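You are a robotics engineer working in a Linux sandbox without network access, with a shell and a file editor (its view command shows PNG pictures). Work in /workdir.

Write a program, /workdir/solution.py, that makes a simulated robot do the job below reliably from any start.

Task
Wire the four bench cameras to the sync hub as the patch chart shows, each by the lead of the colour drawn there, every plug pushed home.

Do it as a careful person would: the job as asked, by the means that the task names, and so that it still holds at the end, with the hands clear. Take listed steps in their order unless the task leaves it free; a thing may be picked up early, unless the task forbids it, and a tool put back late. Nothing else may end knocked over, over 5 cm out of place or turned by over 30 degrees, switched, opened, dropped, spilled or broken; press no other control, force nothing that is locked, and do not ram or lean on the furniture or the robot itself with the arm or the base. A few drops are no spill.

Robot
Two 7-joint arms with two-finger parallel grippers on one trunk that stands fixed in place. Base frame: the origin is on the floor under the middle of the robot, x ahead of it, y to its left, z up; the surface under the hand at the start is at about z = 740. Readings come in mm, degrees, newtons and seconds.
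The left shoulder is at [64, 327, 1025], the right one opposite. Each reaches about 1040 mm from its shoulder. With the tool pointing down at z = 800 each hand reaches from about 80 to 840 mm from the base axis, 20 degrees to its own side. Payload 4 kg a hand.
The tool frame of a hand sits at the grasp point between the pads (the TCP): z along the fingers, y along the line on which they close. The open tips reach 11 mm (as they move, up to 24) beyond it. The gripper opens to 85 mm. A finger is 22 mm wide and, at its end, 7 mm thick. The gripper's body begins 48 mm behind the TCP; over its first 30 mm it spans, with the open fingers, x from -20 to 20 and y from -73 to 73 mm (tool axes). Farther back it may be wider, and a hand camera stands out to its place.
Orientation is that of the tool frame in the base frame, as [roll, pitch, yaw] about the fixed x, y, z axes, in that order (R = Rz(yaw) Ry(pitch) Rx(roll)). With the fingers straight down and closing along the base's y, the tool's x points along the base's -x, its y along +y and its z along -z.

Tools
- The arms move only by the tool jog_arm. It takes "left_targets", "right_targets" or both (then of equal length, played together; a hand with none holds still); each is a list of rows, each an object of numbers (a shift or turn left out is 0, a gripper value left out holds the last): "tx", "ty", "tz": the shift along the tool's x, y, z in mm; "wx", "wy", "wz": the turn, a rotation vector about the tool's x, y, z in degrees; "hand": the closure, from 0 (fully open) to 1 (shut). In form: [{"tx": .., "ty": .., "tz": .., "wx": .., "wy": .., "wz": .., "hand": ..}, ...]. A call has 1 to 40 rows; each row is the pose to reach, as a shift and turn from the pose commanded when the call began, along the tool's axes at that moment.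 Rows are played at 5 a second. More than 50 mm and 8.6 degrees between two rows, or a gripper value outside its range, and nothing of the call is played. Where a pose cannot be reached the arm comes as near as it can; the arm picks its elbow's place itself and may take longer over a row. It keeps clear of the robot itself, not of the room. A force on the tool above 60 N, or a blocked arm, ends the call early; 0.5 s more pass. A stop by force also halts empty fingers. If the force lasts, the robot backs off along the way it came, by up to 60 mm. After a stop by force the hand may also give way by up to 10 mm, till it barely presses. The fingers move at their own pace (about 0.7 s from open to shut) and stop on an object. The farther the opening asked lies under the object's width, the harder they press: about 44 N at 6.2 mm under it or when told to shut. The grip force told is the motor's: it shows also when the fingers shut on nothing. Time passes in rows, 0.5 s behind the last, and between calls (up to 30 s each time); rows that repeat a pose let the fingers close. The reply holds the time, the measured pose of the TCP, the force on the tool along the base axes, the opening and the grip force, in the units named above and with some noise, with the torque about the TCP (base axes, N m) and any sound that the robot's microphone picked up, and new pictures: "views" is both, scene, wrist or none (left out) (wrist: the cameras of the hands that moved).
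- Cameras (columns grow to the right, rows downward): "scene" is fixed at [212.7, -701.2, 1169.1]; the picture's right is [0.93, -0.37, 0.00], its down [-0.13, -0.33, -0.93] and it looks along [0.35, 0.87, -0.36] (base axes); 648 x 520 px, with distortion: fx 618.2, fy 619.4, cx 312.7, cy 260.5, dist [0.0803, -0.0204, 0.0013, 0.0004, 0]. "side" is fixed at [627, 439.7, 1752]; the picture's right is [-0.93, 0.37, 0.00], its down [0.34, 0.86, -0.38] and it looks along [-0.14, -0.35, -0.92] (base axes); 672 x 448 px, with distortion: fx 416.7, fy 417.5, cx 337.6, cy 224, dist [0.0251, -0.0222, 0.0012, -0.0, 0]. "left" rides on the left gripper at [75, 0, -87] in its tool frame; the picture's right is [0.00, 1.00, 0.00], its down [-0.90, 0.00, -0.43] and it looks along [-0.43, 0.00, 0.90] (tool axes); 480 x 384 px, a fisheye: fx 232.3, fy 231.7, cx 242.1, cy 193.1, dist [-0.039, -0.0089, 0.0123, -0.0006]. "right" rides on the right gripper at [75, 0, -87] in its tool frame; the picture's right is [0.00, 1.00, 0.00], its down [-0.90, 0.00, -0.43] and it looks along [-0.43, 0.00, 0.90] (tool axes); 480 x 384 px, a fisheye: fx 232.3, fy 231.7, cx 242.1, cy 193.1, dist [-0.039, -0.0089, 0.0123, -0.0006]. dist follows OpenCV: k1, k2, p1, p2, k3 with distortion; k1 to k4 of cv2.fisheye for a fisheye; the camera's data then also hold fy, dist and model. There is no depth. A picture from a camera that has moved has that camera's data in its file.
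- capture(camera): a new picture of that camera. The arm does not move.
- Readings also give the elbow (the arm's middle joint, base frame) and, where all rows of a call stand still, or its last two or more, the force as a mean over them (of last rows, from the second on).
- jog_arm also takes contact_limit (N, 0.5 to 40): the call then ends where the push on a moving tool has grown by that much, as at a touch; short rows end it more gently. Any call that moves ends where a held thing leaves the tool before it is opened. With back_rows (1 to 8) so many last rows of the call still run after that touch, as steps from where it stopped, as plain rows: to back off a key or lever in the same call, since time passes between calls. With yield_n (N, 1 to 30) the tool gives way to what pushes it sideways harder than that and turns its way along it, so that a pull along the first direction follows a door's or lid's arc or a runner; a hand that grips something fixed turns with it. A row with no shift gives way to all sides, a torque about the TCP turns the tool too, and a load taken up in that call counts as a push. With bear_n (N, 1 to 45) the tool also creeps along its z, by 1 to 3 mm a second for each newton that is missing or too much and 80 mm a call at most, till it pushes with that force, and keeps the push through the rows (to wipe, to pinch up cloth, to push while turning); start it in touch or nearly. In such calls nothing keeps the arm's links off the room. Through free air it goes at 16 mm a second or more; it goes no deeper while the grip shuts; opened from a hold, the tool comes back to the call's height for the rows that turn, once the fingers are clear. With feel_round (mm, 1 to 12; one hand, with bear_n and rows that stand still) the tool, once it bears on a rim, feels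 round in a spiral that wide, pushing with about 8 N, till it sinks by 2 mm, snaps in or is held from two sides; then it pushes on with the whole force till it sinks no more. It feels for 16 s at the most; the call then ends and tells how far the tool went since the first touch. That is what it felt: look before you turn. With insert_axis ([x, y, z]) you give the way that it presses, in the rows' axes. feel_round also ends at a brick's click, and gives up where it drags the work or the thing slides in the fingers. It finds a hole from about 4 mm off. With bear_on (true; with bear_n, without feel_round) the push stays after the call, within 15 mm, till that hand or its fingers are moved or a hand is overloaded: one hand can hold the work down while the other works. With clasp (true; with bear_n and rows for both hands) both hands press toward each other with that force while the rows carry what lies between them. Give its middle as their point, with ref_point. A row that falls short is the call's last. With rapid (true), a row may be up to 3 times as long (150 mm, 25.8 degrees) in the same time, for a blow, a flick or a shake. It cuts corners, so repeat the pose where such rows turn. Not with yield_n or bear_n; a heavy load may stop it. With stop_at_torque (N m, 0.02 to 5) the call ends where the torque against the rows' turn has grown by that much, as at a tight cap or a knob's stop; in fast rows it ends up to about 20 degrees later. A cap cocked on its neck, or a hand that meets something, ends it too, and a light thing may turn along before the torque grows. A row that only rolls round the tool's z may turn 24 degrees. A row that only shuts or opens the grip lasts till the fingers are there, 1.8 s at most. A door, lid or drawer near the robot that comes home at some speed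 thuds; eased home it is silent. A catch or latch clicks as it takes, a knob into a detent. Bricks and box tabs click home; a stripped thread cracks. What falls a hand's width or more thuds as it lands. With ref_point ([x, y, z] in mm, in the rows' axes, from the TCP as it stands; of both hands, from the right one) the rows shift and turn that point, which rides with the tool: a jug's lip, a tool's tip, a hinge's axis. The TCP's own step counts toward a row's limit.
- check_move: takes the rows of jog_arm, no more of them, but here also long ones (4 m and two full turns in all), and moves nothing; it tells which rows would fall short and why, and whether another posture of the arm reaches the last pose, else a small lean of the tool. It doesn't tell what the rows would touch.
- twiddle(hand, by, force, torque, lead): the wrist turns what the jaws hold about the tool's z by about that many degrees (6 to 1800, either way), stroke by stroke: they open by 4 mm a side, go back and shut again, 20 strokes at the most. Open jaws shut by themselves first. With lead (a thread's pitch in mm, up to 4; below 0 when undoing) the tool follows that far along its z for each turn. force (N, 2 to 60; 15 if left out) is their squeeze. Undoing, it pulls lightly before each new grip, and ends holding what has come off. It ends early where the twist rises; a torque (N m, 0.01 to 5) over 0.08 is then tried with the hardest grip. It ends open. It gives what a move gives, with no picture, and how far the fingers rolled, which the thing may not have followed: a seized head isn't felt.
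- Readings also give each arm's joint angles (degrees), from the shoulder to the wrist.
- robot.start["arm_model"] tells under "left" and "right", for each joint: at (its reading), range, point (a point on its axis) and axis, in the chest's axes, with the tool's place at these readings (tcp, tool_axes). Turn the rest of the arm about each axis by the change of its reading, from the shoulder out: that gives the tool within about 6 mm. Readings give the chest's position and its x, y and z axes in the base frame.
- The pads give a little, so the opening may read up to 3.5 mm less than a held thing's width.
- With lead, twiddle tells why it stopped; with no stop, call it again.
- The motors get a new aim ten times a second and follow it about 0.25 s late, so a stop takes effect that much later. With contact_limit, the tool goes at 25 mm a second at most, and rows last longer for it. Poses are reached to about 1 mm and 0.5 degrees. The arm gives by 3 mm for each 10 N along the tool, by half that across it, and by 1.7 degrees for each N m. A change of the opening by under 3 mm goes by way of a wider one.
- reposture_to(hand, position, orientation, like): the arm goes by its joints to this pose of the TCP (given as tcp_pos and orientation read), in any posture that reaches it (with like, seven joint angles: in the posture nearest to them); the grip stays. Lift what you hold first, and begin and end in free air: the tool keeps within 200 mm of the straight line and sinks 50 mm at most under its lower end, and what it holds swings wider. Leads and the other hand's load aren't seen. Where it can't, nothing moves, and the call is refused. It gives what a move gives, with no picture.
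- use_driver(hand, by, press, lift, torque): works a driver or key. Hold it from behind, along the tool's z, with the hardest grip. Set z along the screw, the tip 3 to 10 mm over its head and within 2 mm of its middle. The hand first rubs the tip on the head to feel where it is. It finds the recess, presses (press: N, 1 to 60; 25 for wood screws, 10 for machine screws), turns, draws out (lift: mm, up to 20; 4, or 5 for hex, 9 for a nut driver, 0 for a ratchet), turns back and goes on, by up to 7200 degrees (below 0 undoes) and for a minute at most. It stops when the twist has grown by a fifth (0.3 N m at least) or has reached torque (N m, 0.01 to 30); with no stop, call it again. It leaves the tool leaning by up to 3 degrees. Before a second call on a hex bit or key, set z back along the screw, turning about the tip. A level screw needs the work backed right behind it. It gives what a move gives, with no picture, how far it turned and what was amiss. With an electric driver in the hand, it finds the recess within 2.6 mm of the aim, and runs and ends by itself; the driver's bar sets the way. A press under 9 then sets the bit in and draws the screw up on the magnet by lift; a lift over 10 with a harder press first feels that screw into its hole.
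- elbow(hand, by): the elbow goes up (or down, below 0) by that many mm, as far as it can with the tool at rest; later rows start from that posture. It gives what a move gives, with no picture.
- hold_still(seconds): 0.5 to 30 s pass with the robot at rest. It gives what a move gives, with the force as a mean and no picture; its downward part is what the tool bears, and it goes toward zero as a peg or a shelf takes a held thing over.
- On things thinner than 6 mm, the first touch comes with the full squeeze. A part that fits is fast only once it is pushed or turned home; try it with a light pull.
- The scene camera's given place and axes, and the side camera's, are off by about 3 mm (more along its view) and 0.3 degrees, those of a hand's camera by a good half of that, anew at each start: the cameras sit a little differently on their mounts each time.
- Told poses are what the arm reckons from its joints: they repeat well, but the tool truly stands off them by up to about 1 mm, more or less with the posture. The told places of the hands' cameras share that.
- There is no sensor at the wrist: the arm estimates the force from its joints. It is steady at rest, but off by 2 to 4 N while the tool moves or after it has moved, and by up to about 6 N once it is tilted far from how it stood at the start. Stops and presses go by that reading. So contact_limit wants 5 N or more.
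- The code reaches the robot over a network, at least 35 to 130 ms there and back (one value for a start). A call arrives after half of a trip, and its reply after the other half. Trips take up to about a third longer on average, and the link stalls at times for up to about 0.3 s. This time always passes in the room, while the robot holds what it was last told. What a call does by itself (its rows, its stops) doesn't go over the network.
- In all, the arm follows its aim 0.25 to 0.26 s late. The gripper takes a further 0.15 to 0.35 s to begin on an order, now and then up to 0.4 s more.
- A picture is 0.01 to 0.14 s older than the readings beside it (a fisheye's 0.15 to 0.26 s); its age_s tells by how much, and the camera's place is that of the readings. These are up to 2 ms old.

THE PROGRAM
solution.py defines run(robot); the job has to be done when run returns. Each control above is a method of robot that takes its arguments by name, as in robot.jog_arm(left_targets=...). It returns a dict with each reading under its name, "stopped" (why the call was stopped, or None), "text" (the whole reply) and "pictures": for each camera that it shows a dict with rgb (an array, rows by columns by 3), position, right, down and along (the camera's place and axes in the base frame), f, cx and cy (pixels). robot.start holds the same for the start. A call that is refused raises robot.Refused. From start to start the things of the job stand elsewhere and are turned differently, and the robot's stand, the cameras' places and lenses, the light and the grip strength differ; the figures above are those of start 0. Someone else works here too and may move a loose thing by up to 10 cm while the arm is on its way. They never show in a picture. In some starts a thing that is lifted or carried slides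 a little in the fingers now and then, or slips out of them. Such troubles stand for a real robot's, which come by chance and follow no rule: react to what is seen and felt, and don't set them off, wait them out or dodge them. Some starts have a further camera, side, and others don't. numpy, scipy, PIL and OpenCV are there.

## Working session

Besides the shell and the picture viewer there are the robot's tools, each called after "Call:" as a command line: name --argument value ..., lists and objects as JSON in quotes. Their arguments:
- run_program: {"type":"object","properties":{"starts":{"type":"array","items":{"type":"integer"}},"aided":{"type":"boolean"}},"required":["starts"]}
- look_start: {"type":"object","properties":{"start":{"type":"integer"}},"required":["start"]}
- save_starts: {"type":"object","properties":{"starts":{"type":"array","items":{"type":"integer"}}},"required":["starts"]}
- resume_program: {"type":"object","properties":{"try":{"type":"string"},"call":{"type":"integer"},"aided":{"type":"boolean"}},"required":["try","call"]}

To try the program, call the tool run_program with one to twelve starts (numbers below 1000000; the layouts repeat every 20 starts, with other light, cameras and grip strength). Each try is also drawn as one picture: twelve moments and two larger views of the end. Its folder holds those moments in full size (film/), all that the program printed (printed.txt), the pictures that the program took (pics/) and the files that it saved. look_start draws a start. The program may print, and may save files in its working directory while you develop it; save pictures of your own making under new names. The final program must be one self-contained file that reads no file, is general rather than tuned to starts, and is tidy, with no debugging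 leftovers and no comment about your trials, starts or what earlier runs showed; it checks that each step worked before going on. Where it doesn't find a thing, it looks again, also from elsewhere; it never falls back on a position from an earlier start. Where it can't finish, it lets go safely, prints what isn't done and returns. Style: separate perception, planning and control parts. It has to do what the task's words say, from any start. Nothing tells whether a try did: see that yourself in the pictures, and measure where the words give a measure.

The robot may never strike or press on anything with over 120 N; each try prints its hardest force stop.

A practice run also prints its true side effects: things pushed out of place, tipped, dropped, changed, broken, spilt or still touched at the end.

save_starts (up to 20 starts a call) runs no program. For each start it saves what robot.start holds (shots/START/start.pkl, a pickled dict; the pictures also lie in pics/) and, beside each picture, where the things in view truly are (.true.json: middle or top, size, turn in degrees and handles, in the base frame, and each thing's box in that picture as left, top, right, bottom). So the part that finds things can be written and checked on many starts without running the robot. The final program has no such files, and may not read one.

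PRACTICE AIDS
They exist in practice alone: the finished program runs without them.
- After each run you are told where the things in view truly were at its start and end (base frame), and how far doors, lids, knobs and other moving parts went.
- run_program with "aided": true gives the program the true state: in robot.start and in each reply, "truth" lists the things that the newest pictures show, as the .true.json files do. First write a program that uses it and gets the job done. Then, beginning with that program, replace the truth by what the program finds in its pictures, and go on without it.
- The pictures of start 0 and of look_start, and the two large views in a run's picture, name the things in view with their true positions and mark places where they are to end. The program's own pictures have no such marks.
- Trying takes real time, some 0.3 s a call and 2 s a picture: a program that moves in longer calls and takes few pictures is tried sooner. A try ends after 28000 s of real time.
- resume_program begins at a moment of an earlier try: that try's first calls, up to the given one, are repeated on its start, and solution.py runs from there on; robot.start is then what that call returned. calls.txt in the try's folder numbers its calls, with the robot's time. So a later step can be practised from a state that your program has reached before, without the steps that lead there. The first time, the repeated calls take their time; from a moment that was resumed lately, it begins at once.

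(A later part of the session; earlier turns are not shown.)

View /workdir/view/a.png

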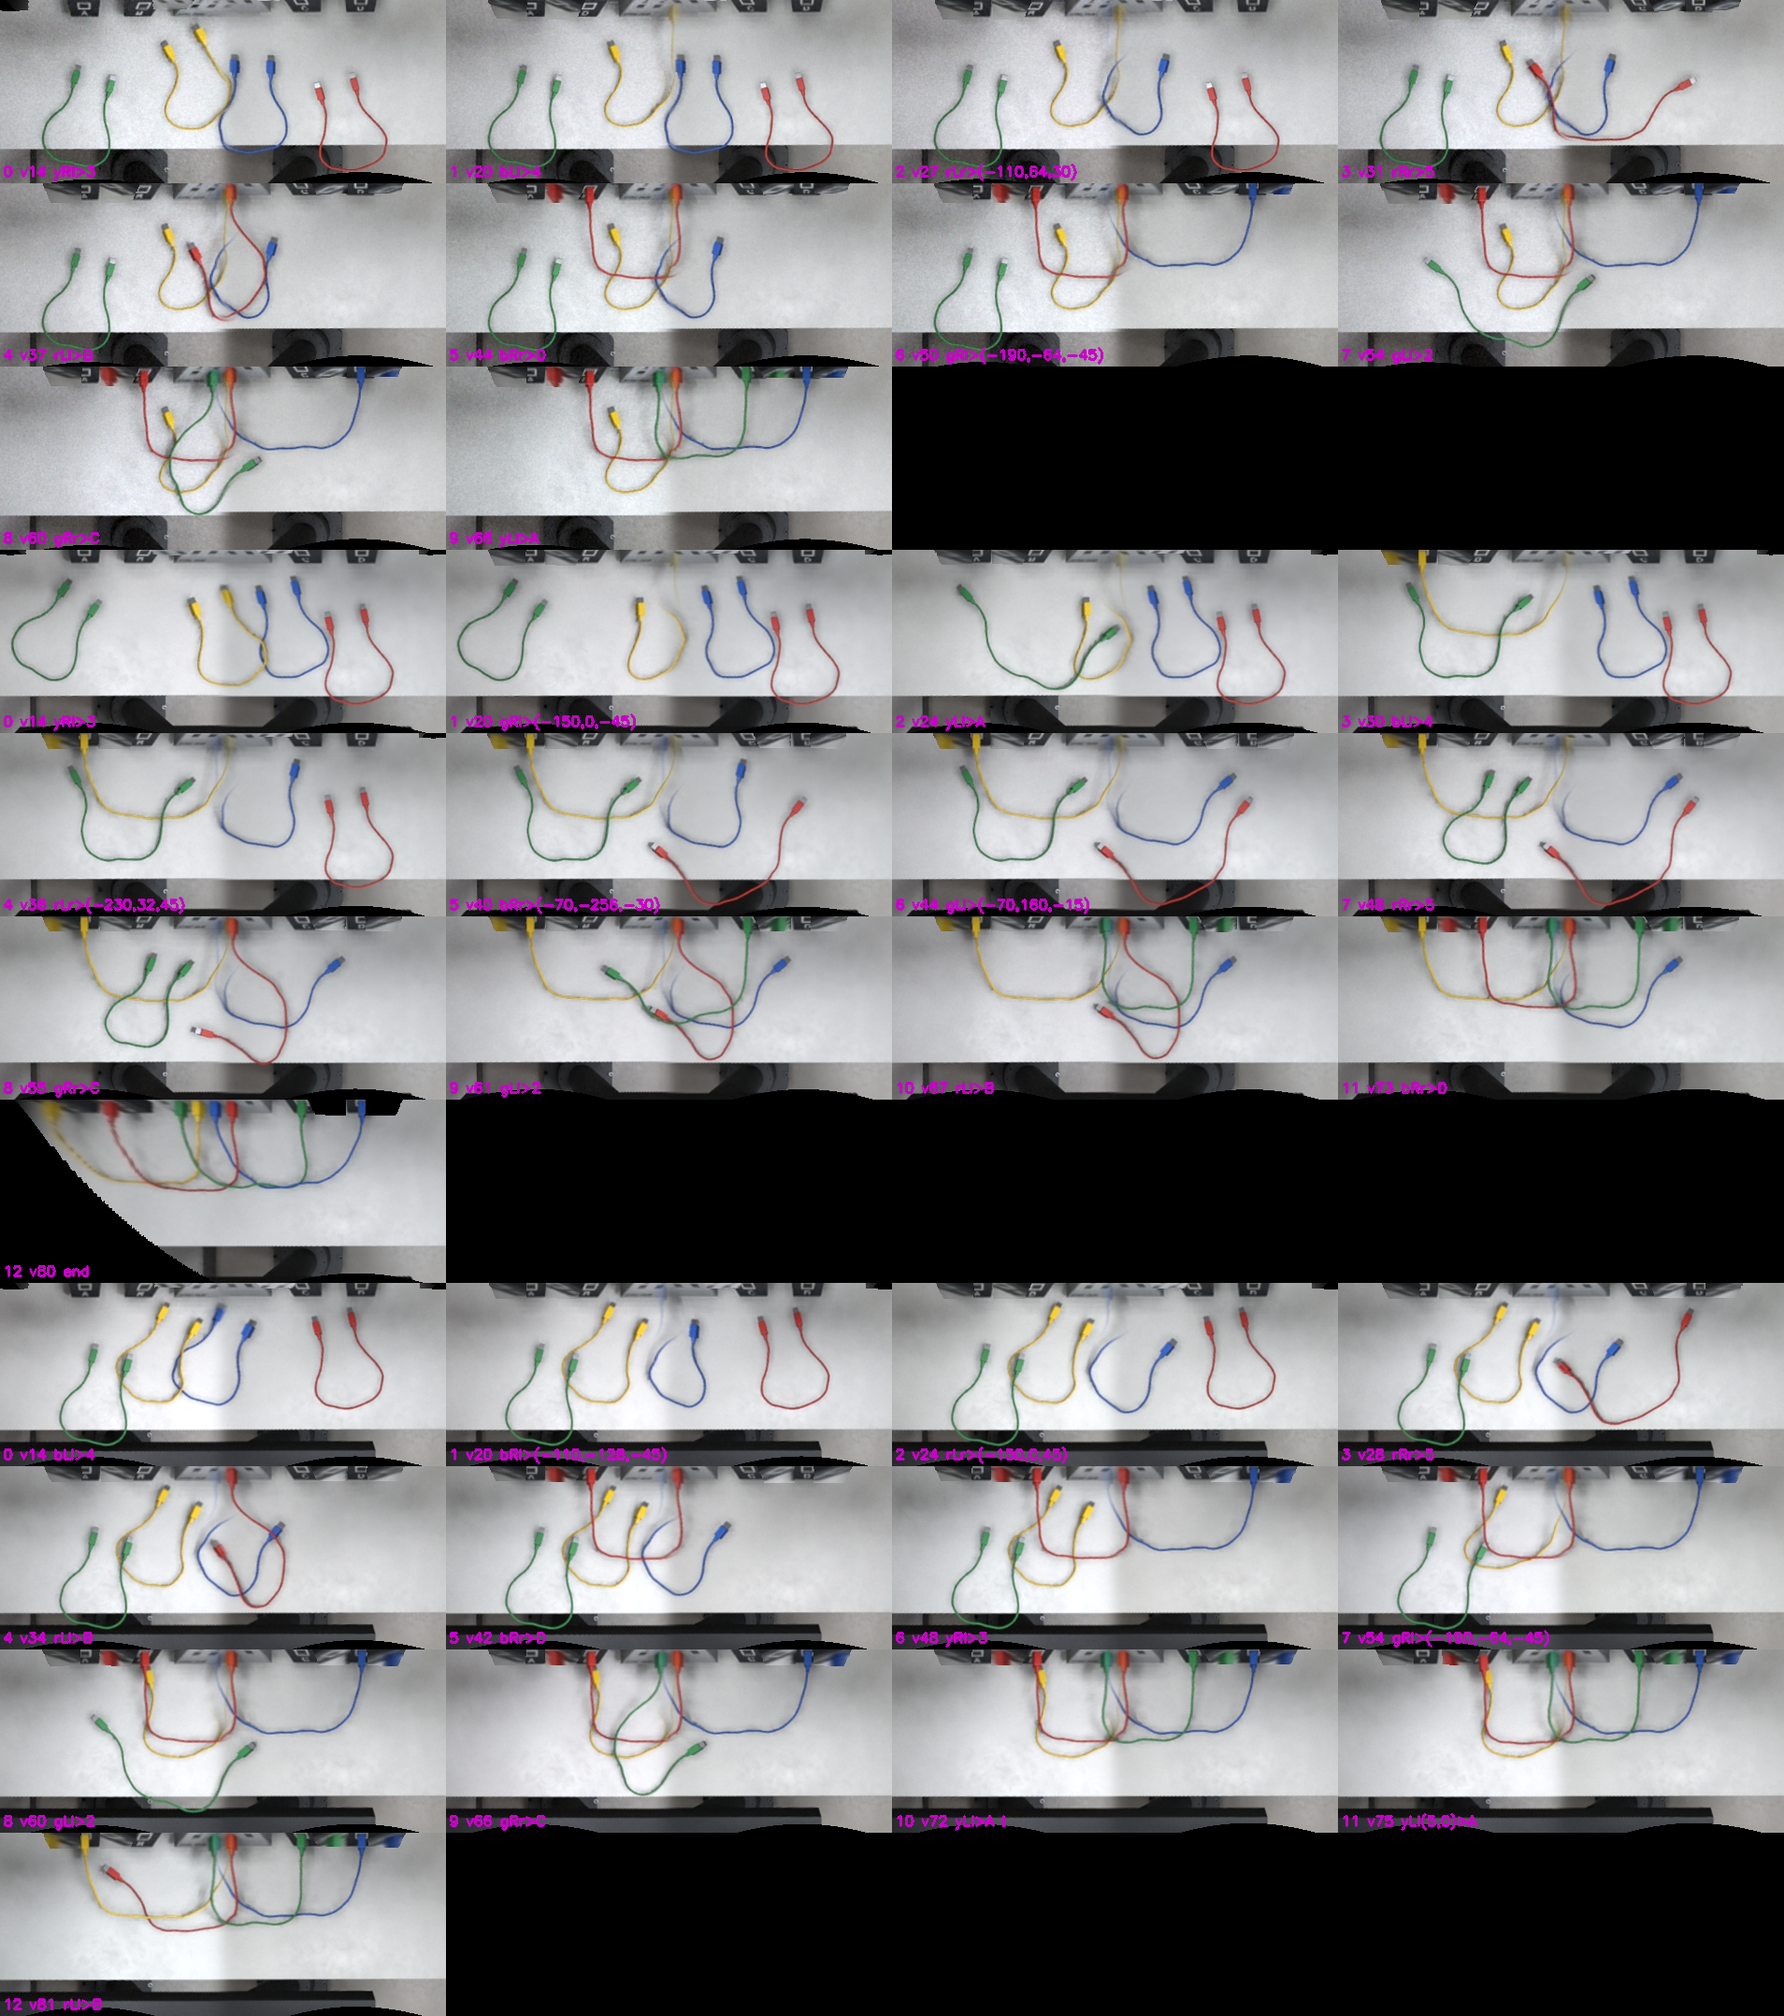

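```bash
cd /workdir && wc -l parts/*.py && cat parts/10_geometry.py parts/20_view.py
```

```text
  112 parts/10_geometry.py
  156 parts/20_view.py
  175 parts/30_fixtures.py
  110 parts/40_calib.py
  195 parts/50_leads.py
   65 parts/60_plan.py
  291 parts/65_order.py
  120 parts/70_arm.py
  184 parts/75_hand.py
  247 parts/80_job.py
 1655 total
"""Wire the bench cameras to the sync hub as the patch chart shows.

Lengths are in mm, angles in degrees, forces in N; places are in the base frame.
"""
import itertools
import math
import re
from collections import Counter
from dataclasses import dataclass, replace
from functools import cached_property, lru_cache

import cv2
import numpy as np
from scipy import ndimage
from scipy.optimize import least_squares, linear_sum_assignment
from scipy.spatial import cKDTree
from scipy.spatial.transform import Rotation

# ======================================================================================
# Geometry and the sizes of the parts
# ======================================================================================

UP = np.array([0.0, 0.0, 1.0])
SIDES = {"left": 1, "right": -1}
TABLE_Z = 740.0

SOCKET_HEIGHT = 41.7
SOCKET_Z = TABLE_Z + SOCKET_HEIGHT
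PORT_COUNT, PORT_PITCH, PORT_SIZE = 6, 34.0, (12.8, 8.8)
FRAME_OUTER, FRAME_INNER = (25.8, 22.6), (18.4, 15.0)  # white frame round a camera's socket
LETTERS = "ABCD"
HUES = {"red": 2.0, "yellow": 48.0, "green": 134.0, "blue": 221.0}

# A plug's frame: origin in the middle of the body's front, x toward the nose, z up.
BODY_LENGTH, BODY_WIDTH, BODY_HEIGHT = 25.0, 15.0, 13.0
NOSE_LENGTH, BOOT_LENGTH, CABLE_RADIUS = 14.0, 14.0, 2.3

CAMERA_IN_TOOL = np.array([75.0, 0.0, -87.0])
FINGER_REACH, FINGER_WIDTH, FINGER_THICKNESS, FULL_OPENING = 24.3, 22.0, 7.0, 85.0


def unit(v):
    v = np.asarray(v, float)
    return v / (np.linalg.norm(v, axis=-1, keepdims=True) + 1e-12)


def wrap(angle):
    return (angle + 180.0) % 360.0 - 180.0


def turn(axes, angles):
    return Rotation.from_euler(axes, angles, degrees=True).as_matrix()


@dataclass
class Pose:
    """A place and the axes (columns) of a frame."""

    p: np.ndarray
    R: np.ndarray

    @staticmethod
    def level(p, yaw=0.0):
        return Pose(np.array(p, float), turn("z", yaw))

    @property
    def yaw(self):
        return float(np.degrees(np.arctan2(-self.R[0, 1], self.R[1, 1])))

    def __matmul__(self, other):
        return Pose(self.world(other.p), self.R @ other.R)

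    def inverse(self):
        return Pose(-self.p @ self.R, self.R.T)

    def world(self, points):
        return np.asarray(points, float) @ self.R.T + self.p

    def local(self, points):
        return (np.asarray(points, float) - self.p) @ self.R

    def shifted(self, x=0.0, y=0.0, z=0.0):
        return Pose(self.world([x, y, z]), self.R)

    def moved(self, by):
        return Pose(self.p + by, self.R)

    def gap(self, other):
        """Distance and angle to another pose."""
        angle = Rotation.from_matrix(self.R.T @ other.R).magnitude()
        return float(np.linalg.norm(self.p - other.p)), float(np.degrees(angle))

    def toward(self, other, share):
        spin = Rotation.from_matrix(self.R.T @ other.R).as_rotvec()
        return Pose(self.p + share * (other.p - self.p),
                    self.R @ Rotation.from_rotvec(share * spin).as_matrix())


def tool_axes(yaw, tilt):
    """Fingers down, leaning forward by tilt; the hand's camera looks toward yaw."""
    return turn("z", yaw) @ turn("y", 180.0 - tilt)


def tool_for_camera(place, yaw, tilt):
    """The tool pose that puts the hand's camera at a place."""
    axes = tool_axes(yaw, tilt)
    return Pose(np.asarray(place, float) - axes @ CAMERA_IN_TOOL, axes)


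def box_corners(xs, ys, zs):
    return np.array(list(itertools.product(xs, ys, zs)), float)


# ======================================================================================
# Perception: pictures
# ======================================================================================


class View:
    """One picture with its camera model; a hand's picture knows what the gripper hides."""

    def __init__(self, picture, tool=None, opening=FULL_OPENING):
        self.rgb = np.asarray(picture["rgb"], np.uint8)
        self.gray = self.rgb.astype(np.float32).mean(axis=2)
        u, _, vt = np.linalg.svd(np.array([picture[k] for k in ("right", "down", "along")], float))
        self.told = Pose(np.array(picture["position"], float), (u @ vt).T)
        self.pose = self.told
        self.focal = np.array([picture["f"], picture.get("fy", picture["f"])], float)
        self.centre = np.array([picture["cx"], picture["cy"]], float) - 0.5
        self.dist = np.array(picture.get("dist", np.zeros(5)), float)
        self.fisheye = picture.get("model") == "fisheye"
        self.tool = tool
        rows, cols = np.indices(self.gray.shape)
        radius = np.hypot(cols - self.centre[0], rows - self.centre[1]) / self.focal[0]
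        self.inside = ((radius < 1.02) | (not self.fisheye)).astype(np.float32)
        self.clear = self._clear_part(opening)

    def correct(self, mount):
        """Apply the camera's mounting error: a shift and a turn in its own axes."""
        spin = Rotation.from_rotvec(mount[3:], degrees=True).as_matrix()
        self.pose = self.told @ Pose(np.asarray(mount[:3], float), spin)
        return self

    def project(self, points):
        q = self.pose.local(points)
        x, y, z = q[..., 0], q[..., 1], q[..., 2]
        if self.fisheye:
            radius = np.hypot(x, y) + 1e-9
            angle = np.minimum(np.arctan2(radius, z), 1.5)
            scale = angle * np.polyval([*self.dist[3::-1], 1.0], angle * angle) / radius
            a, b = x * scale, y * scale
        else:
            k1, k2, p1, p2, k3 = self.dist
            x, y = (np.clip(v / np.maximum(z, 1e-3), -1.5, 1.5) for v in (x, y))
            r2 = x * x + y * y
            gain = 1 + r2 * (k1 + r2 * (k2 + r2 * k3))
            a = x * gain + 2 * p1 * x * y + p2 * (r2 + 2 * x * x)
            b = y * gain + 2 * p2 * x * y + p1 * (r2 + 2 * y * y)
        return np.stack([a, b], axis=-1) * self.focal + self.centre

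    @cached_property
    def _tint(self):
        """Hue, chroma and brightness, with the grey of the room taken as white."""
        rgb = cv2.GaussianBlur(self.rgb.astype(np.float32), None, 0.6)
        lit = rgb[(self.clear > 0) & (rgb.max(axis=2) < 252)]
        grey = np.median(lit[lit.mean(axis=1) >= np.percentile(lit.mean(axis=1), 40)], axis=0)
        hue, saturation, value = cv2.split(cv2.cvtColor(rgb / grey, cv2.COLOR_RGB2HSV))
        return hue, saturation * value, value

    def chroma(self, colour):
        """How much of a colour each pixel holds; unlike saturation it mixes evenly at edges."""
        hue, chroma, _ = self._tint
        return chroma * np.clip((30 - np.abs(wrap(hue - HUES[colour]))) / 12, 0, 1)

    def mask(self, colour):
        """From 0 to 1: whether a pixel has a colour, in light or in shade."""
        middle = 0.19 if colour == "green" else 0.31
        return np.clip((self.chroma(colour) / (self._tint[2] + 0.1) - middle) / 0.2 + 0.5, 0, 1)

    def other_leads(self, colour):
        return sum(self.mask(other) for other in HUES if other != colour)

    @staticmethod
    def read(image, pixels):
        """Values of an image at pixel places of any shape; zero outside it."""
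        pixels = np.asarray(pixels, np.float32)
        grid = pixels.reshape(-1, pixels.shape[-2], 2)
        values = cv2.remap(image, grid, None, cv2.INTER_LINEAR)
        return values.reshape(pixels.shape[:-1] + image.shape[2:])

    def sample(self, image, points):
        """Values of an image at points in the room, and whether the camera sees them."""
        pixels = self.project(points)
        return self.read(image, pixels), self.read(self.clear, pixels) > 0.99

    def _clear_part(self, opening):
        clear = self.inside.copy()
        if self.tool is not None:
            for corners in gripper_parts(opening):
                edges = np.linspace(corners[:, None], corners[None], 5).reshape(-1, 3)
                hull = cv2.convexHull(self.project(self.tool.world(edges)).astype(np.int32))
                cv2.fillConvexPoly(clear, hull, 0.0)
        return clear


def gripper_parts(opening):
    """Convex pieces, in the tool frame, that enclose the gripper as its camera sees it."""
    half = opening / 2
    tip = FINGER_REACH + 3.0 - 13.0 * (opening / FULL_OPENING) ** 2
    parts = [box_corners((-40, 40), (-45, 45), (-110, -70)),
             box_corners((-22, 22), (-40, 40), (-80, -47))]
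    for sign in (1, -1):
        pad = box_corners((-13, 13), (half - 2.5, half + 18), (tip - 45, tip))
        link = np.vstack([box_corners((-22, 22), (half - 2.5, half + 36), (tip - 50, tip - 36)),
                          box_corners((-22, 22), (4, 75), (-80, -52))])
        parts += [pad * [1, sign, 1], link * [1, sign, 1]]
    return parts


@dataclass
class Edges:
    """Points on the edges of a thing, each with the edge's way and a step to its bright side."""

    points: np.ndarray
    along: np.ndarray
    bright: np.ndarray

    @staticmethod
    def of(lines, spacing=2.0):
        """From lines given as (one end, other end, step to the bright side)."""
        rows = []
        for a, b, bright in np.array(lines, float):
            count = max(2, round(np.linalg.norm(b - a) / spacing))
            rows += [(p, unit(b - a), unit(bright)) for p in np.linspace(a, b, count)]
        return Edges(*np.array(rows).transpose(1, 0, 2))


class Sighting:
    """Where a picture shows the edges of a thing, looked for near where a pose puts them."""

    def __init__(self, view, image, edges, pose, reach, clear=None):
        points = pose.world(edges.points)
        pixels = view.project(points)
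        along = unit(view.project(points + 0.1 * edges.along @ pose.R.T) - pixels)
        bright = view.project(points + 0.1 * edges.bright @ pose.R.T) - pixels
        normals = along[:, ::-1] * [1, -1]
        normals *= np.sign((normals * bright).sum(axis=1, keepdims=True))

        steps = np.arange(-reach - 1.5, reach + 1.6, 0.25)
        across = pixels[:, None] + steps[:, None] * normals[:, None]
        profile = np.mean([view.read(image, across + k * along[:, None]) for k in (-1, 0, 1)], axis=0)
        slope = ndimage.gaussian_filter1d(profile, 2.5, axis=1, order=1, mode="nearest")[:, 5:-5]
        peak = slope.argmax(axis=1)
        inner = np.clip(peak, 1, slope.shape[1] - 2)
        before, top, after = (slope[np.arange(len(peak)), inner + k] for k in (-1, 0, 1))
        offset = steps[5 + inner] + 0.125 * (before - after) / np.minimum(before - 2 * top + after, -1e-9)

        visible = np.ones(len(peak), bool) if clear is None else view.read(clear, pixels) > 0.99
        good = visible & (peak == inner) & (top > 0)
        if good.any():
            good &= top > 0.3 * np.percentile(top[good], 70)
        self.view, self.share = view, good.mean()
        self.points, self.normals = edges.points[good], normals[good]
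        self.pixels = (pixels + offset[:, None] * normals)[good]

    def misses(self, pose):
        """By how many pixels the edges miss what was seen, with the thing at a pose."""
        return ((self.view.project(pose.world(self.points)) - self.pixels) * self.normals).sum(axis=1)
```

```bash
cd /workdir && cat parts/50_leads.py
```

```text
# ======================================================================================
# Perception: the leads
# ======================================================================================


def plug_pieces():
    """Convex pieces of a plug's coloured part: body, boot and the start of the cable."""
    angles = np.radians(np.arange(0, 360, 30))
    ring = np.stack([0 * angles, np.cos(angles), np.sin(angles)], axis=1)

    def cone(x0, r0, x1, r1):
        return np.vstack([ring * r0 + [x0, 0, 0], ring * r1 + [x1, 0, 0]])

    half, bevel = np.array([BODY_LENGTH, BODY_WIDTH, BODY_HEIGHT]) / 2, 1.0
    body = np.vstack([box_corners(*[(-h, h) for h in half - bevel * (1 - axis)]) for axis in np.eye(3)])
    end = -BODY_LENGTH - BOOT_LENGTH
    return [body - [half[0], 0, 0], cone(-BODY_LENGTH, 4.8, end, 3.0),
            cone(end, CABLE_RADIUS, end - 8, CABLE_RADIUS)]


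PLUG_PIECES = plug_pieces()
PLUG_FRONT = Edges.of([([0, -4, BODY_HEIGHT / 2], [0, 4, BODY_HEIGHT / 2], [-1, 0, 0])], 1.0)


def plug_distance(view, pose, pixels, pieces=None):
    """How many pixels lie between each pixel and a plug's outline; below zero inside it."""
    distances = []
    for piece in pieces or PLUG_PIECES:
        corners = view.project(pose.world(piece))
        hull = corners[cv2.convexHull(corners.astype(np.float32), returnPoints=False)[:, 0]]
        normals = unit(np.roll(hull, -1, axis=0) - hull)[:, ::-1] * [1, -1]
        distances.append((pixels @ normals.T - (hull * normals).sum(axis=1)).max(axis=-1))
    return np.min(distances, axis=0)


def plug_window(view, pose, rim):
    """The pixels of a box that holds a plug with a rim of so many mm, and that rim in pixels."""
    corners = view.project(pose.world(np.vstack(PLUG_PIECES)))
    rim = max(2.0, rim * view.focal[0] / np.linalg.norm(pose.p - view.pose.p))
    low, high = np.floor(corners.min(axis=0) - rim), np.ceil(corners.max(axis=0) + rim)
    return np.stack(np.meshgrid(np.arange(low[0], high[0] + 1), np.arange(low[1], high[1] + 1)), axis=-1), rim


def match_plug(view, mask, pose, slack=0):
    """How well a colour mask fills a plug's outline and leaves its rim free, at best within so
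    many pixels; returns that and the shift in pixels."""
    pixels, rim = plug_window(view, pose, 5.0)
    distance = plug_distance(view, pose, pixels)
    inside, around = distance < 0, (distance > 0.5) & (distance < rim + 0.5)
    weights = (inside / max(inside.sum(), 1) - around / around.sum()).astype(np.float32)
    size = np.array(weights.shape[::-1]) + 2 * slack
    window = cv2.warpAffine(mask, np.c_[np.eye(2), slack - pixels[0, 0]], tuple(size))
    _, score, _, place = cv2.minMaxLoc(cv2.matchTemplate(window, weights, cv2.TM_CCORR))
    return score, np.array(place, float) - slack


def shows_plug(views, colour, pose):
    """Whether a picture shows a plug of a colour at about a pose."""
    return bool(max(match_plug(view, view.mask(colour) * view.clear, pose.shifted(x=x), 1)[0]
                    for view in views for x in (0, -6) if np.linalg.norm(view.pose.p - pose.p) < 560) > 0.4)


def fit_plug(view, colour, pose_of, values, stiffness=0.02):
    """Adjust the values that give a plug's pose till its outline fits the picture.

    Returns the values and how well the two then overlap, from 0 to 1.
    """
    mask, first = view.mask(colour), np.array(values, float)
    open_to_view = view.inside * (view.other_leads(colour) < 0.15)
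    fitted = np.r_[first, 0.0]
    for _ in range(2):
        pose = pose_of(fitted[:-1])
        pixels, rim = plug_window(view, pose, 4.0)
        near = plug_distance(view, pose, pixels, PLUG_PIECES[:2]) < rim
        pixels = pixels[near & (view.read(open_to_view, pixels) > 0.5)]
        if len(pixels) < 0.5 * near.sum():
            return first, 0.0
        seen = view.read(mask, pixels)

        def cover(v):
            return 0.5 - 0.5 * np.tanh((plug_distance(view, pose_of(v[:-1]), pixels) - v[-1]) / 0.9)

        fitted = least_squares(lambda v: np.r_[cover(v) - seen, (v[:-1] - first) * stiffness, v[-1]],
                               fitted, loss="soft_l1", f_scale=0.3, ftol=1e-4).x
    drawn = cover(fitted)
    return fitted[:-1], float(np.minimum(drawn, seen).sum() / np.maximum(drawn, seen).sum())


def plug_advance(view, colour, pose):
    """How far ahead of a pose the picture shows a plug's front edge; None if it shows none."""
    edge = Sighting(view, view.chroma(colour), PLUG_FRONT, pose, 10)
    if edge.share < 0.6:
        return None
    here, ahead = np.median(edge.misses(pose)), np.median(edge.misses(pose.shifted(x=1)))
    return float(here / (here - ahead))


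def along_strip(view, mask, pose, xs, half_width, height=0.0):
    """For places along a plug's axis, how many mm of a mask show within so far to its sides."""
    x, y = np.meshgrid(xs, np.arange(-half_width, half_width + 1))
    return view.sample(mask, pose.world(np.stack([x, y, 0 * x + height], axis=-1)))[0].sum(axis=0)


def plug_cover(view, colour, pose):
    """From 0 to 1: how much of a colour lies where the fingers would take a plug."""
    area = along_strip(view, view.mask(colour), pose, np.arange(-36, 12), 17).sum()
    return float(np.clip((area - 20) / 80, 0, 1))


def leads_across(view, colour, pose, half_width):
    """The places along a plug's body and nose where another lead shows so near to its axis."""
    xs = np.arange(-BODY_LENGTH - 1, NOSE_LENGTH)
    return xs[along_strip(view, view.other_leads(colour), pose, xs, half_width, BODY_HEIGHT / 2 + CABLE_RADIUS) > 1.5]


class BenchMap:
    """The part of the table in front of the fixtures; a place on it is (x, y, yaw) from the hub."""

    STEP = 2.0

    def __init__(self, hub):
        self.frame = Pose.level([*hub.p[:2], hub.p[2] - SOCKET_HEIGHT], hub.yaw)
        self.cells = np.arange(-400, -1, self.STEP)[:, None] + 1j * np.arange(-590, 591, self.STEP)

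    def place(self, pose):
        return tuple(map(round, [*self.frame.local(pose.p)[:2], wrap(pose.yaw - self.frame.yaw)]))

    def plug_at(self, place, height=BODY_HEIGHT / 2):
        return self.frame @ Pose.level([*place[:2], height], place[2])

    def points(self, height):
        return self.frame.world(np.stack(np.broadcast_arrays(self.cells.real, self.cells.imag, height), axis=-1))


def trace_lead(views, colour, bench, seated, count):
    """So many points on the bench, as x + iy, spread over a lead; it hangs down from its seated plugs."""
    from_sockets = [np.abs(bench.cells - complex(*bench.place(pose)[:2])) for pose in seated]
    nearest = np.min(from_sockets + [np.full(bench.cells.shape, np.inf)], axis=0)
    points = bench.points(np.interp(nearest, [55, 175], [SOCKET_HEIGHT, CABLE_RADIUS]))
    amounts, seen = np.array([view.sample(view.chroma(colour), points) for view in views]).swapaxes(0, 1)
    best = np.argmax(seen / [np.linalg.norm(points - view.pose.p, axis=-1) for view in views], axis=0)
    amount = np.choose(best, amounts * seen).astype(np.float32)
    pieces, _ = ndimage.label(ndimage.white_tophat(amount, 25) > 0.08, np.ones((3, 3)))
    cells = bench.cells[(pieces > 0) & (np.bincount(pieces.ravel())[pieces] > 30)]
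    chosen, distances = [], np.full(len(cells), np.inf)
    for _ in range(count):
        chosen.append(cells[distances.argmax()])
        distances = np.minimum(distances, np.abs(cells - chosen[-1]))
    return np.array(chosen)


def find_plugs(view, colour, bench, seated=()):
    """The plugs of one colour that lie on the table, as (score, pose), best first."""
    mask = view.mask(colour) * view.clear
    for pose in seated:
        pixels = view.project(pose.world(np.vstack(PLUG_PIECES)))
        cv2.fillConvexPoly(mask, cv2.convexHull(pixels.astype(np.int32)), 0.0)
    points = bench.points(BODY_HEIGHT / 2)
    thickness = ndimage.distance_transform_edt(view.read(mask, view.project(points)) > 0.5) * bench.STEP
    thickness *= np.linalg.norm(points - view.pose.p, axis=-1) < 560

    def cable_behind(pose):
        return np.minimum(along_strip(view, mask, pose, np.arange(-60, -32), 12, -3.0) / 2, 1).mean()

    found = []
    for _ in range(6):
        cell = np.unravel_index(thickness.argmax(), thickness.shape)
        if thickness[cell] < 5.0:
            break
        middle = points[cell]
        thickness[np.linalg.norm(points - middle, axis=-1) < 20] = 0
        slack = int(12 * view.focal[0] / np.linalg.norm(middle - view.pose.p)) + 1
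        poses = [Pose.level(middle, yaw).shifted(x=BODY_LENGTH / 2) for yaw in range(-180, 180, 12)]
        (score, shift), pose = max(((match_plug(view, mask, pose, slack), pose) for pose in poses),
                                   key=lambda trial: trial[0][0] + 0.3 * cable_behind(trial[1]))
        if score < 0.5:
            continue
        per_mm = view.project(middle + np.eye(3)[:2]) - view.project(middle)
        guess = [*(pose.p[:2] + np.linalg.solve(per_mm.T, shift)), pose.yaw]
        (x, y, yaw), overlap = fit_plug(view, colour, lambda v: Pose.level([*v[:2], middle[2]], v[2]), guess)
        if overlap > 0.7:
            found.append((overlap, Pose.level([x, y, middle[2]], yaw)))
    return distinct_plugs(found)


def distinct_plugs(found):
    """Of finds, as (score, pose), the best of each group that lies on one spot."""
    kept = []
    for score, pose in sorted(found, key=lambda f: -f[0]):
        middle = pose.shifted(x=-BODY_LENGTH / 2)
        if all(middle.gap(other.shifted(x=-BODY_LENGTH / 2))[0] > 14 for _, other in kept):
            kept.append((score, pose))
    return kept
```

```bash
cd /workdir && cat parts/60_plan.py parts/65_order.py
```

```text
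# ======================================================================================
# Planning: reach and grips
# ======================================================================================

ELBOW_ROOM = 530.0  # how far to the side of the hub an elbow may go
HOVER = 75.0  # how far above a plug a hand stops to look at it


class Reach:
    """Which tool poses an arm reaches with its elbow up, and how far out the elbow has to go."""

    def __init__(self, start, side):
        model = start["arm_model"][side]
        chest = Pose(np.array(start["chest position"], float), np.array(start["chest axes"], float).T)
        self.sign = SIDES[side]
        self.shoulder, elbow, wrist = chest.world(model["point"])[1::2]
        self.upper, self.fore = np.linalg.norm(elbow - self.shoulder), np.linalg.norm(wrist - elbow)
        self.hand = np.linalg.norm(chest.world(model["tcp"]) - wrist)

    def elbow_out(self, tool):
        """The least distance of the elbow to the arm's own side; infinite if out of reach."""
        wrist = tool.world([0, 0, -self.hand])
        length = np.linalg.norm(wrist - self.shoulder)
        if not 270 < length < self.upper + self.fore - 22:
            return np.inf
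        axis = (wrist - self.shoulder) / length
        along = (self.upper ** 2 - self.fore ** 2 + length ** 2) / (2 * length)
        up = unit(UP - axis * axis[2])
        swing = np.radians(np.arange(0, 71, 2.5))[:, None]
        elbows = self.shoulder + along * axis + np.sqrt(self.upper ** 2 - along ** 2) * (
            np.cos(swing) * up + np.sin(swing) * self.sign * np.cross(up, axis))
        forearm = unit(wrist - elbows) @ tool.R
        roll = np.degrees(np.arctan2(-self.sign * forearm[:, 1], -forearm[:, 0])) % 360
        within_limits = (roll > 10) & (roll < 220) & (forearm[:, 2] > np.cos(np.radians(110)))
        return (self.sign * elbows[within_limits, 1]).min(initial=np.inf)

    def reaches(self, hub, *tools):
        return all(self.elbow_out(tool) - self.sign * hub.p[1] < ELBOW_ROOM for tool in tools)


@dataclass(frozen=True)
class Grip:
    """How the fingers take a plug: leaning by tilt, and askew of it till they have closed."""

    tilt: float = 15.0
    askew: float = 0.0

    @property
    def tool(self):
        """The tool's pose in the frame of the held plug, with the tips just off the table."""
        sin, cos = np.sin(np.radians(self.tilt)), np.cos(np.radians(self.tilt))
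        back = 3.0 + 0.15 * abs(15 - self.tilt) + FINGER_REACH * sin + FINGER_WIDTH / 2 * cos
        up = 1.5 + FINGER_REACH * cos + FINGER_WIDTH / 2 * abs(sin) - BODY_HEIGHT / 2
        return Pose(np.array([-back, 0, up]), tool_axes(0, self.tilt))

    @property
    def opening(self):
        return 26.0 + 0.35 * abs(self.askew)

    def on(self, plug):
        """The tool's pose for taking a plug."""
        middle = plug.shifted(x=-BODY_LENGTH / 2)
        return Pose.level(middle.p, plug.yaw + self.askew).shifted(x=BODY_LENGTH / 2) @ self.tool


# ======================================================================================
# Planning: the order of the moves
# ======================================================================================

CABLE_LENGTH = 440.0  # between the boots
MAX_SPAN = 405.0  # plugs farther apart than this drag each other
LEFT, RIGHT = 0, 1
COURSE_POINTS = 32


def resting_place(end, spot, other, limit):
    """A plug's place at a spot, headed as its cable would turn it, to the nearest 15 degrees."""
    outward = 1 if end == LEFT else -1
    dx, dy = (spot[0] - other[0]) * outward, (spot[1] - other[1]) * outward
    yaw = math.degrees(math.atan2(-dx, dy)) + outward * 0.27 * max(math.hypot(dx, dy) - 200, 0)
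    return (*spot, 15 * round(max(-limit, min(yaw, limit)) / 15))


@dataclass(frozen=True)
class Lead:
    """For a lead's left and right plug: its socket, its place and whether it is in that socket.

    The left plug gets the left socket, so that the cable neither twists nor loops.
    """

    colour: str
    sockets: tuple
    places: tuple
    seated: tuple

    def after(self, end, place, seated):
        """The lead once a plug is at a place; the cable turns the other plug if that is loose."""
        other, other_seated = self.places[1 - end], self.seated[1 - end]
        if not other_seated:
            other = resting_place(1 - end, other[:2], place, 75)
        order = 1 if end == LEFT else -1
        return replace(self, places=(place, other)[::order], seated=(seated, other_seated)[::order])

    def allows(self, end, place):
        """Whether one plug can go to a place while the other stays where it is."""
        other = self.places[1 - end]
        in_order = (place[1] - other[1]) * (1 if end == LEFT else -1) > 30
        return in_order and 70 < math.dist(place[:2], other[:2]) < MAX_SPAN


@dataclass(frozen=True)
class Move:
    """A hand takes one end of a lead to its socket, or else lays it down at a spot."""

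    colour: str
    end: int
    side: str
    grip: Grip
    spot: tuple
    socket: str


def along_plugs(places, distances):
    """Points, as x + iy, at so many mm ahead of the fronts of plugs at places."""
    places = np.asarray(places, float)
    return places[..., :1] + 1j * places[..., 1:2] + np.exp(1j * np.radians(places[..., 2:])) * distances


def lead_courses(places):
    """Points, as x + iy, along leads that bend as little as they can between their two plugs."""
    places = np.asarray(places, float)
    plugs = along_plugs(places, np.linspace(NOSE_LENGTH, -BODY_LENGTH - BOOT_LENGTH, 4))
    first, last = np.radians(places[:, LEFT, 2:]), np.radians(places[:, RIGHT, 2:])
    share = (np.arange(COURSE_POINTS - 8) + 0.5) / (COURSE_POINTS - 8)
    bends = np.sin(np.pi * np.outer([1, 2], share))
    heading = first + np.pi + (last - first + np.pi) * share
    for _ in range(10):
        steps = np.exp(1j * heading) * CABLE_LENGTH / len(share)
        miss = plugs[:, RIGHT, -1:] - plugs[:, LEFT, -1:] - steps.sum(axis=1, keepdims=True)
        effect = 1j * steps @ bends.T
        normal = (effect[:, :, None].conj() * effect[:, None]).real + 1000 * np.eye(2)
        amounts = np.linalg.solve(normal, (effect.conj() * miss).real[..., None])[..., 0]
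        heading = heading + np.clip(amounts, -0.5, 0.5) @ bends
    return np.hstack([plugs[:, LEFT], plugs[:, LEFT, -1:] + steps.cumsum(axis=1), plugs[:, RIGHT]])


def likely_cover(courses, middles):
    """From 0 to 1: how likely leads along courses lie in the way of taking plugs."""
    return np.clip((55 - np.abs(courses - middles).min(axis=-1)) / 35, 0, 1)


def interleaving(first, second):
    """1 or -1 where the plugs of two leads alternate along the bench, by which lead begins; else 0."""
    a, b, c, d = (place[1] for place in (*first, *second))
    return (a > c > b > d) - (c > a > d > b)


@dataclass
class Outlook:
    """The bench after some moves.

    cover[lead, end, other] tells how another lead hides a plug; stack holds the colours of the
    leads that were moved, the latest first, which is how they lie on one another.
    """

    leads: tuple
    courses: np.ndarray
    cover: np.ndarray
    stack: tuple
    moves: tuple = ()
    cost: float = 0.0
    estimate: float = 0.0

    def above(self, lead):
        """The indices of the leads that were moved later than a lead."""
        later = list(itertools.takewhile(lambda colour: colour != lead.colour, self.stack))
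        return [index for index, other in enumerate(self.leads) if other.colour in later]


def stacked(colour, stack):
    return (colour, *(other for other in stack if other != colour))


class Planner:
    """Searches for few moves that seat all plugs without burying, dragging or hooking a lead.

    A plug that no one hand can take to its socket is first laid down where the other reaches it,
    and one that lies where another lead is to run is first moved aside.
    """

    BEAM, SPOTS_KEPT = 60, 3
    MOST_LAID_DOWN = 3  # moves in a row that seat no plug
    SPOTS = list(itertools.product((-70, -110, -150, -190, -230), range(-416, 417, 32)))
    TILT_COSTS = {15: 0.0, 5: 0.15, -5: 0.3, -15: 0.4}
    COVER_COST, DRAG_COST, HOOK_COST, SWEEP_COST, WAY_COST = 3.0, 1.5, 1.5, 0.3, 1 / 600
    ZONE = 130.0  # how far beyond the hub's middle a hand may go

    def __init__(self, reaches, bench, sockets):
        """sockets gives, by name, each socket's place and the sides that know it closely."""
        self.reaches, self.bench, self.sockets = reaches, bench, sockets
        self.setbacks = Counter()
        self.stack = ()

    def note_moved(self, colour):
        self.stack = stacked(colour, self.stack)

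    def note_setback(self, move):
        self.setbacks[move.colour, move.end, move.side, move.grip.tilt] += 1

    @lru_cache(maxsize=None)
    def _grips(self, place, askews=(0,), height=BODY_HEIGHT / 2):
        """The grips with which the hands reach a plug at a place, by (side, tilt)."""
        plug, found = self.bench.plug_at(place, height), {}
        for (side, reach), tilt, askew in itertools.product(self.reaches.items(), self.TILT_COSTS, askews):
            if (side, tilt) in found or reach.sign * place[1] < -self.ZONE or (tilt < 0 and place[0] > -70):
                continue
            grip = Grip(tilt, askew * reach.sign)
            if reach.reaches(self.bench.frame, grip.on(plug), grip.on(plug).moved(HOVER * UP)):
                found[side, tilt] = grip
        return found

    @lru_cache(maxsize=None)
    def _ways(self, start, spot=None, socket=None):
        """The sides and grips that take a plug from a place to a spot or into a socket."""
        if socket:
            place, sides = self.sockets[socket]
            ends = [way for way in self._grips(place, height=SOCKET_HEIGHT) if way[0] in sides]
        else:
            ends = self._grips(spot)
        return [(side, grip) for (side, tilt), grip in self._grips(start, (0, 10, 20, -20)).items()
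                if (side, tilt) in ends]

    def _goals(self, lead):
        return [self.sockets[name][0] for name in lead.sockets]

    @lru_cache(maxsize=None)
    def _cost_left(self, lead):
        """About what it takes to seat the rest of a lead, were no other lead in the way."""
        loose, goals = [end for end in (LEFT, RIGHT) if not lead.seated[end]], self._goals(lead)
        direct = [end for end in loose if self._ways(lead.places[end], socket=lead.sockets[end])]
        ready = len(loose) < 2 or any(lead.allows(end, goals[end]) for end in direct)
        way = sum(math.dist(lead.places[end][:2], goals[end][:2]) for end in loose)
        return len(loose) + 1.4 * max(len(loose) - len(direct), not ready) + self.WAY_COST * way

    def _options(self, lead, end):
        """Each move of one plug, with the lead after it and its own cost."""
        def way_cost(way):
            side, grip = way
            setbacks = self.setbacks[lead.colour, end, side, grip.tilt]
            return self.TILT_COSTS[grip.tilt] + 0.01 * abs(grip.askew) + 0.4 * setbacks

        targets = [(self._goals(lead)[end], lead.sockets[end])]
        targets += [(resting_place(end, spot, lead.places[1 - end], 45), None) for spot in self.SPOTS]
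        options = []
        for place, socket in targets:
            spot = None if socket else place
            allowed = lead.allows(end, place) or (socket and lead.seated[1 - end])
            ways = self._ways(lead.places[end], spot, socket) if allowed else []
            if ways:
                way, after = min(ways, key=way_cost), lead.after(end, place, bool(socket))
                length = math.dist(lead.places[end][:2], place[:2])
                span = math.dist(*(place[:2] for place in after.places))
                cost = 1 + way_cost(way) + self.WAY_COST * length + max(span - 320, 0) / 200
                options.append((Move(lead.colour, end, *way, spot, socket), after, cost))
        return options

    def _hooked(self, lead, other):
        """Whether two leads' plugs alternate the other way round than they will at last."""
        return interleaving(lead.places, other.places) not in (0, interleaving(self._goals(lead), self._goals(other)))

    def _snag_costs(self, outlook, index, end, afters):
        """The cost of sweeping a lead over loose plugs, drawing it from under others and hooking them."""
        lead, others = outlook.leads[index], outlook.leads[:index] + outlook.leads[index + 1:]
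        loose = np.array([place[1] for other in others for place, seated in zip(other.places, other.seated)
                          if not seated])
        goals = np.array([after.places[end][1] for after in afters])[:, None]
        costs = self.SWEEP_COST * ((loose > lead.places[end][1]) != (loose > goals)).sum(axis=1)
        for k in outlook.above(lead):
            other = outlook.leads[k]
            touching = np.abs(outlook.courses[index, :, None] - outlook.courses[k]).min() < 14
            costs += self.DRAG_COST * (touching and not all(other.seated))
            costs += self.HOOK_COST * self._hooked(lead, other)
        if all(afters[0].seated):
            costs[0] += self.HOOK_COST * sum(self._hooked(afters[0], other) for other in others)
        return costs

    def _followers(self, outlook, index, end, options, courses):
        """The outlooks after the most promising moves of one plug."""
        moves, afters, costs = zip(*options)
        middles = along_plugs([lead.places for lead in outlook.leads], -BODY_LENGTH / 2)
        moved = along_plugs([after.places[end] for after in afters], -BODY_LENGTH / 2)
        cover = np.repeat(outlook.cover[None], len(moves), axis=0)
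        cover[:, :, :, index] = likely_cover(courses[:, None, None], middles)
        cover[:, index, end] = likely_cover(outlook.courses, moved[:, None])
        cover[:, index, :, index] = 0
        seated = np.repeat([[lead.seated for lead in outlook.leads]], len(moves), axis=0)
        seated[:, index] = [after.seated for after in afters]
        cover[seated] = 0

        overhang = np.maximum(-300 - courses.real.min(axis=1), 0) / 100
        costs = (outlook.cost + np.array(costs) + overhang + self._snag_costs(outlook, index, end, afters)
                 + self.COVER_COST * outlook.cover[index, end].max())
        others = sum(self._cost_left(lead) for k, lead in enumerate(outlook.leads) if k != index)
        lasting = np.where(seated.all(axis=2), 1.0, 0.4)[:, None, None]
        estimates = (costs + list(map(self._cost_left, afters)) + others
                     + self.COVER_COST * (cover * lasting).max(axis=3).sum(axis=(1, 2)))
        stack = stacked(moves[0].colour, outlook.stack)
        for k in {0, *np.argsort(estimates)[:self.SPOTS_KEPT]}:
            leads, all_courses = list(outlook.leads), outlook.courses.copy()
            leads[index], all_courses[index] = afters[k], courses[k]
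            yield Outlook(tuple(leads), all_courses, cover[k], stack, outlook.moves + (moves[k],),
                          costs[k], estimates[k])

    def _varied(self, outlooks):
        """The most promising outlooks, with only a few that have moved the same plugs."""
        groups = {}
        for outlook in sorted(outlooks, key=lambda o: o.estimate):
            group = groups.setdefault(frozenset((m.colour, m.end, m.socket) for m in outlook.moves), {})
            if len(group) < 2:
                group.setdefault(outlook.leads, outlook)
        kept = [outlook for group in groups.values() for outlook in group.values()]
        return sorted(kept, key=lambda o: o.estimate)[:self.BEAM]

    def refuge(self, move, lead, other_courses):
        """A clear spot where the hand that makes a move can lay the plug down if that move fails."""
        place = lead.places[move.end]
        spots = [place] + [option.spot for option, _, _ in self._options(lead, move.end)
                           if option.spot and (move.side, move.grip.tilt) in self._grips(option.spot)]
        middles = along_plugs(spots, -BODY_LENGTH / 2)
        costs = (self.COVER_COST * likely_cover(other_courses, middles[:, None]).max(axis=1, initial=0)
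                 + np.abs(middles - middles[0])[:, 0] / 150)
        return spots[costs.argmin()]

    def plan(self, leads, courses, cover):
        """The moves of the best plan found, which may stop short of the whole job."""
        @lru_cache(maxsize=None)
        def options(lead, end):
            found = self._options(lead, end)
            return found and (found, lead_courses([after.places for _, after, _ in found]))

        best = Outlook(tuple(leads), courses, cover, self.stack)
        beam = [best]
        while beam:
            one_more_seated = []
            for _ in range(1 + self.MOST_LAID_DOWN):
                followers = [follower for outlook in beam for index, lead in enumerate(outlook.leads)
                             for end in (LEFT, RIGHT) if not lead.seated[end] and options(lead, end)
                             for follower in self._followers(outlook, index, end, *options(lead, end))]
                one_more_seated += [f for f in followers if f.moves[-1].socket]
                beam = self._varied([f for f in followers if f.moves[-1].spot])
            beam = self._varied(one_more_seated)
            best = beam[0] if beam else best
        self.best = best
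        return best.moves
```

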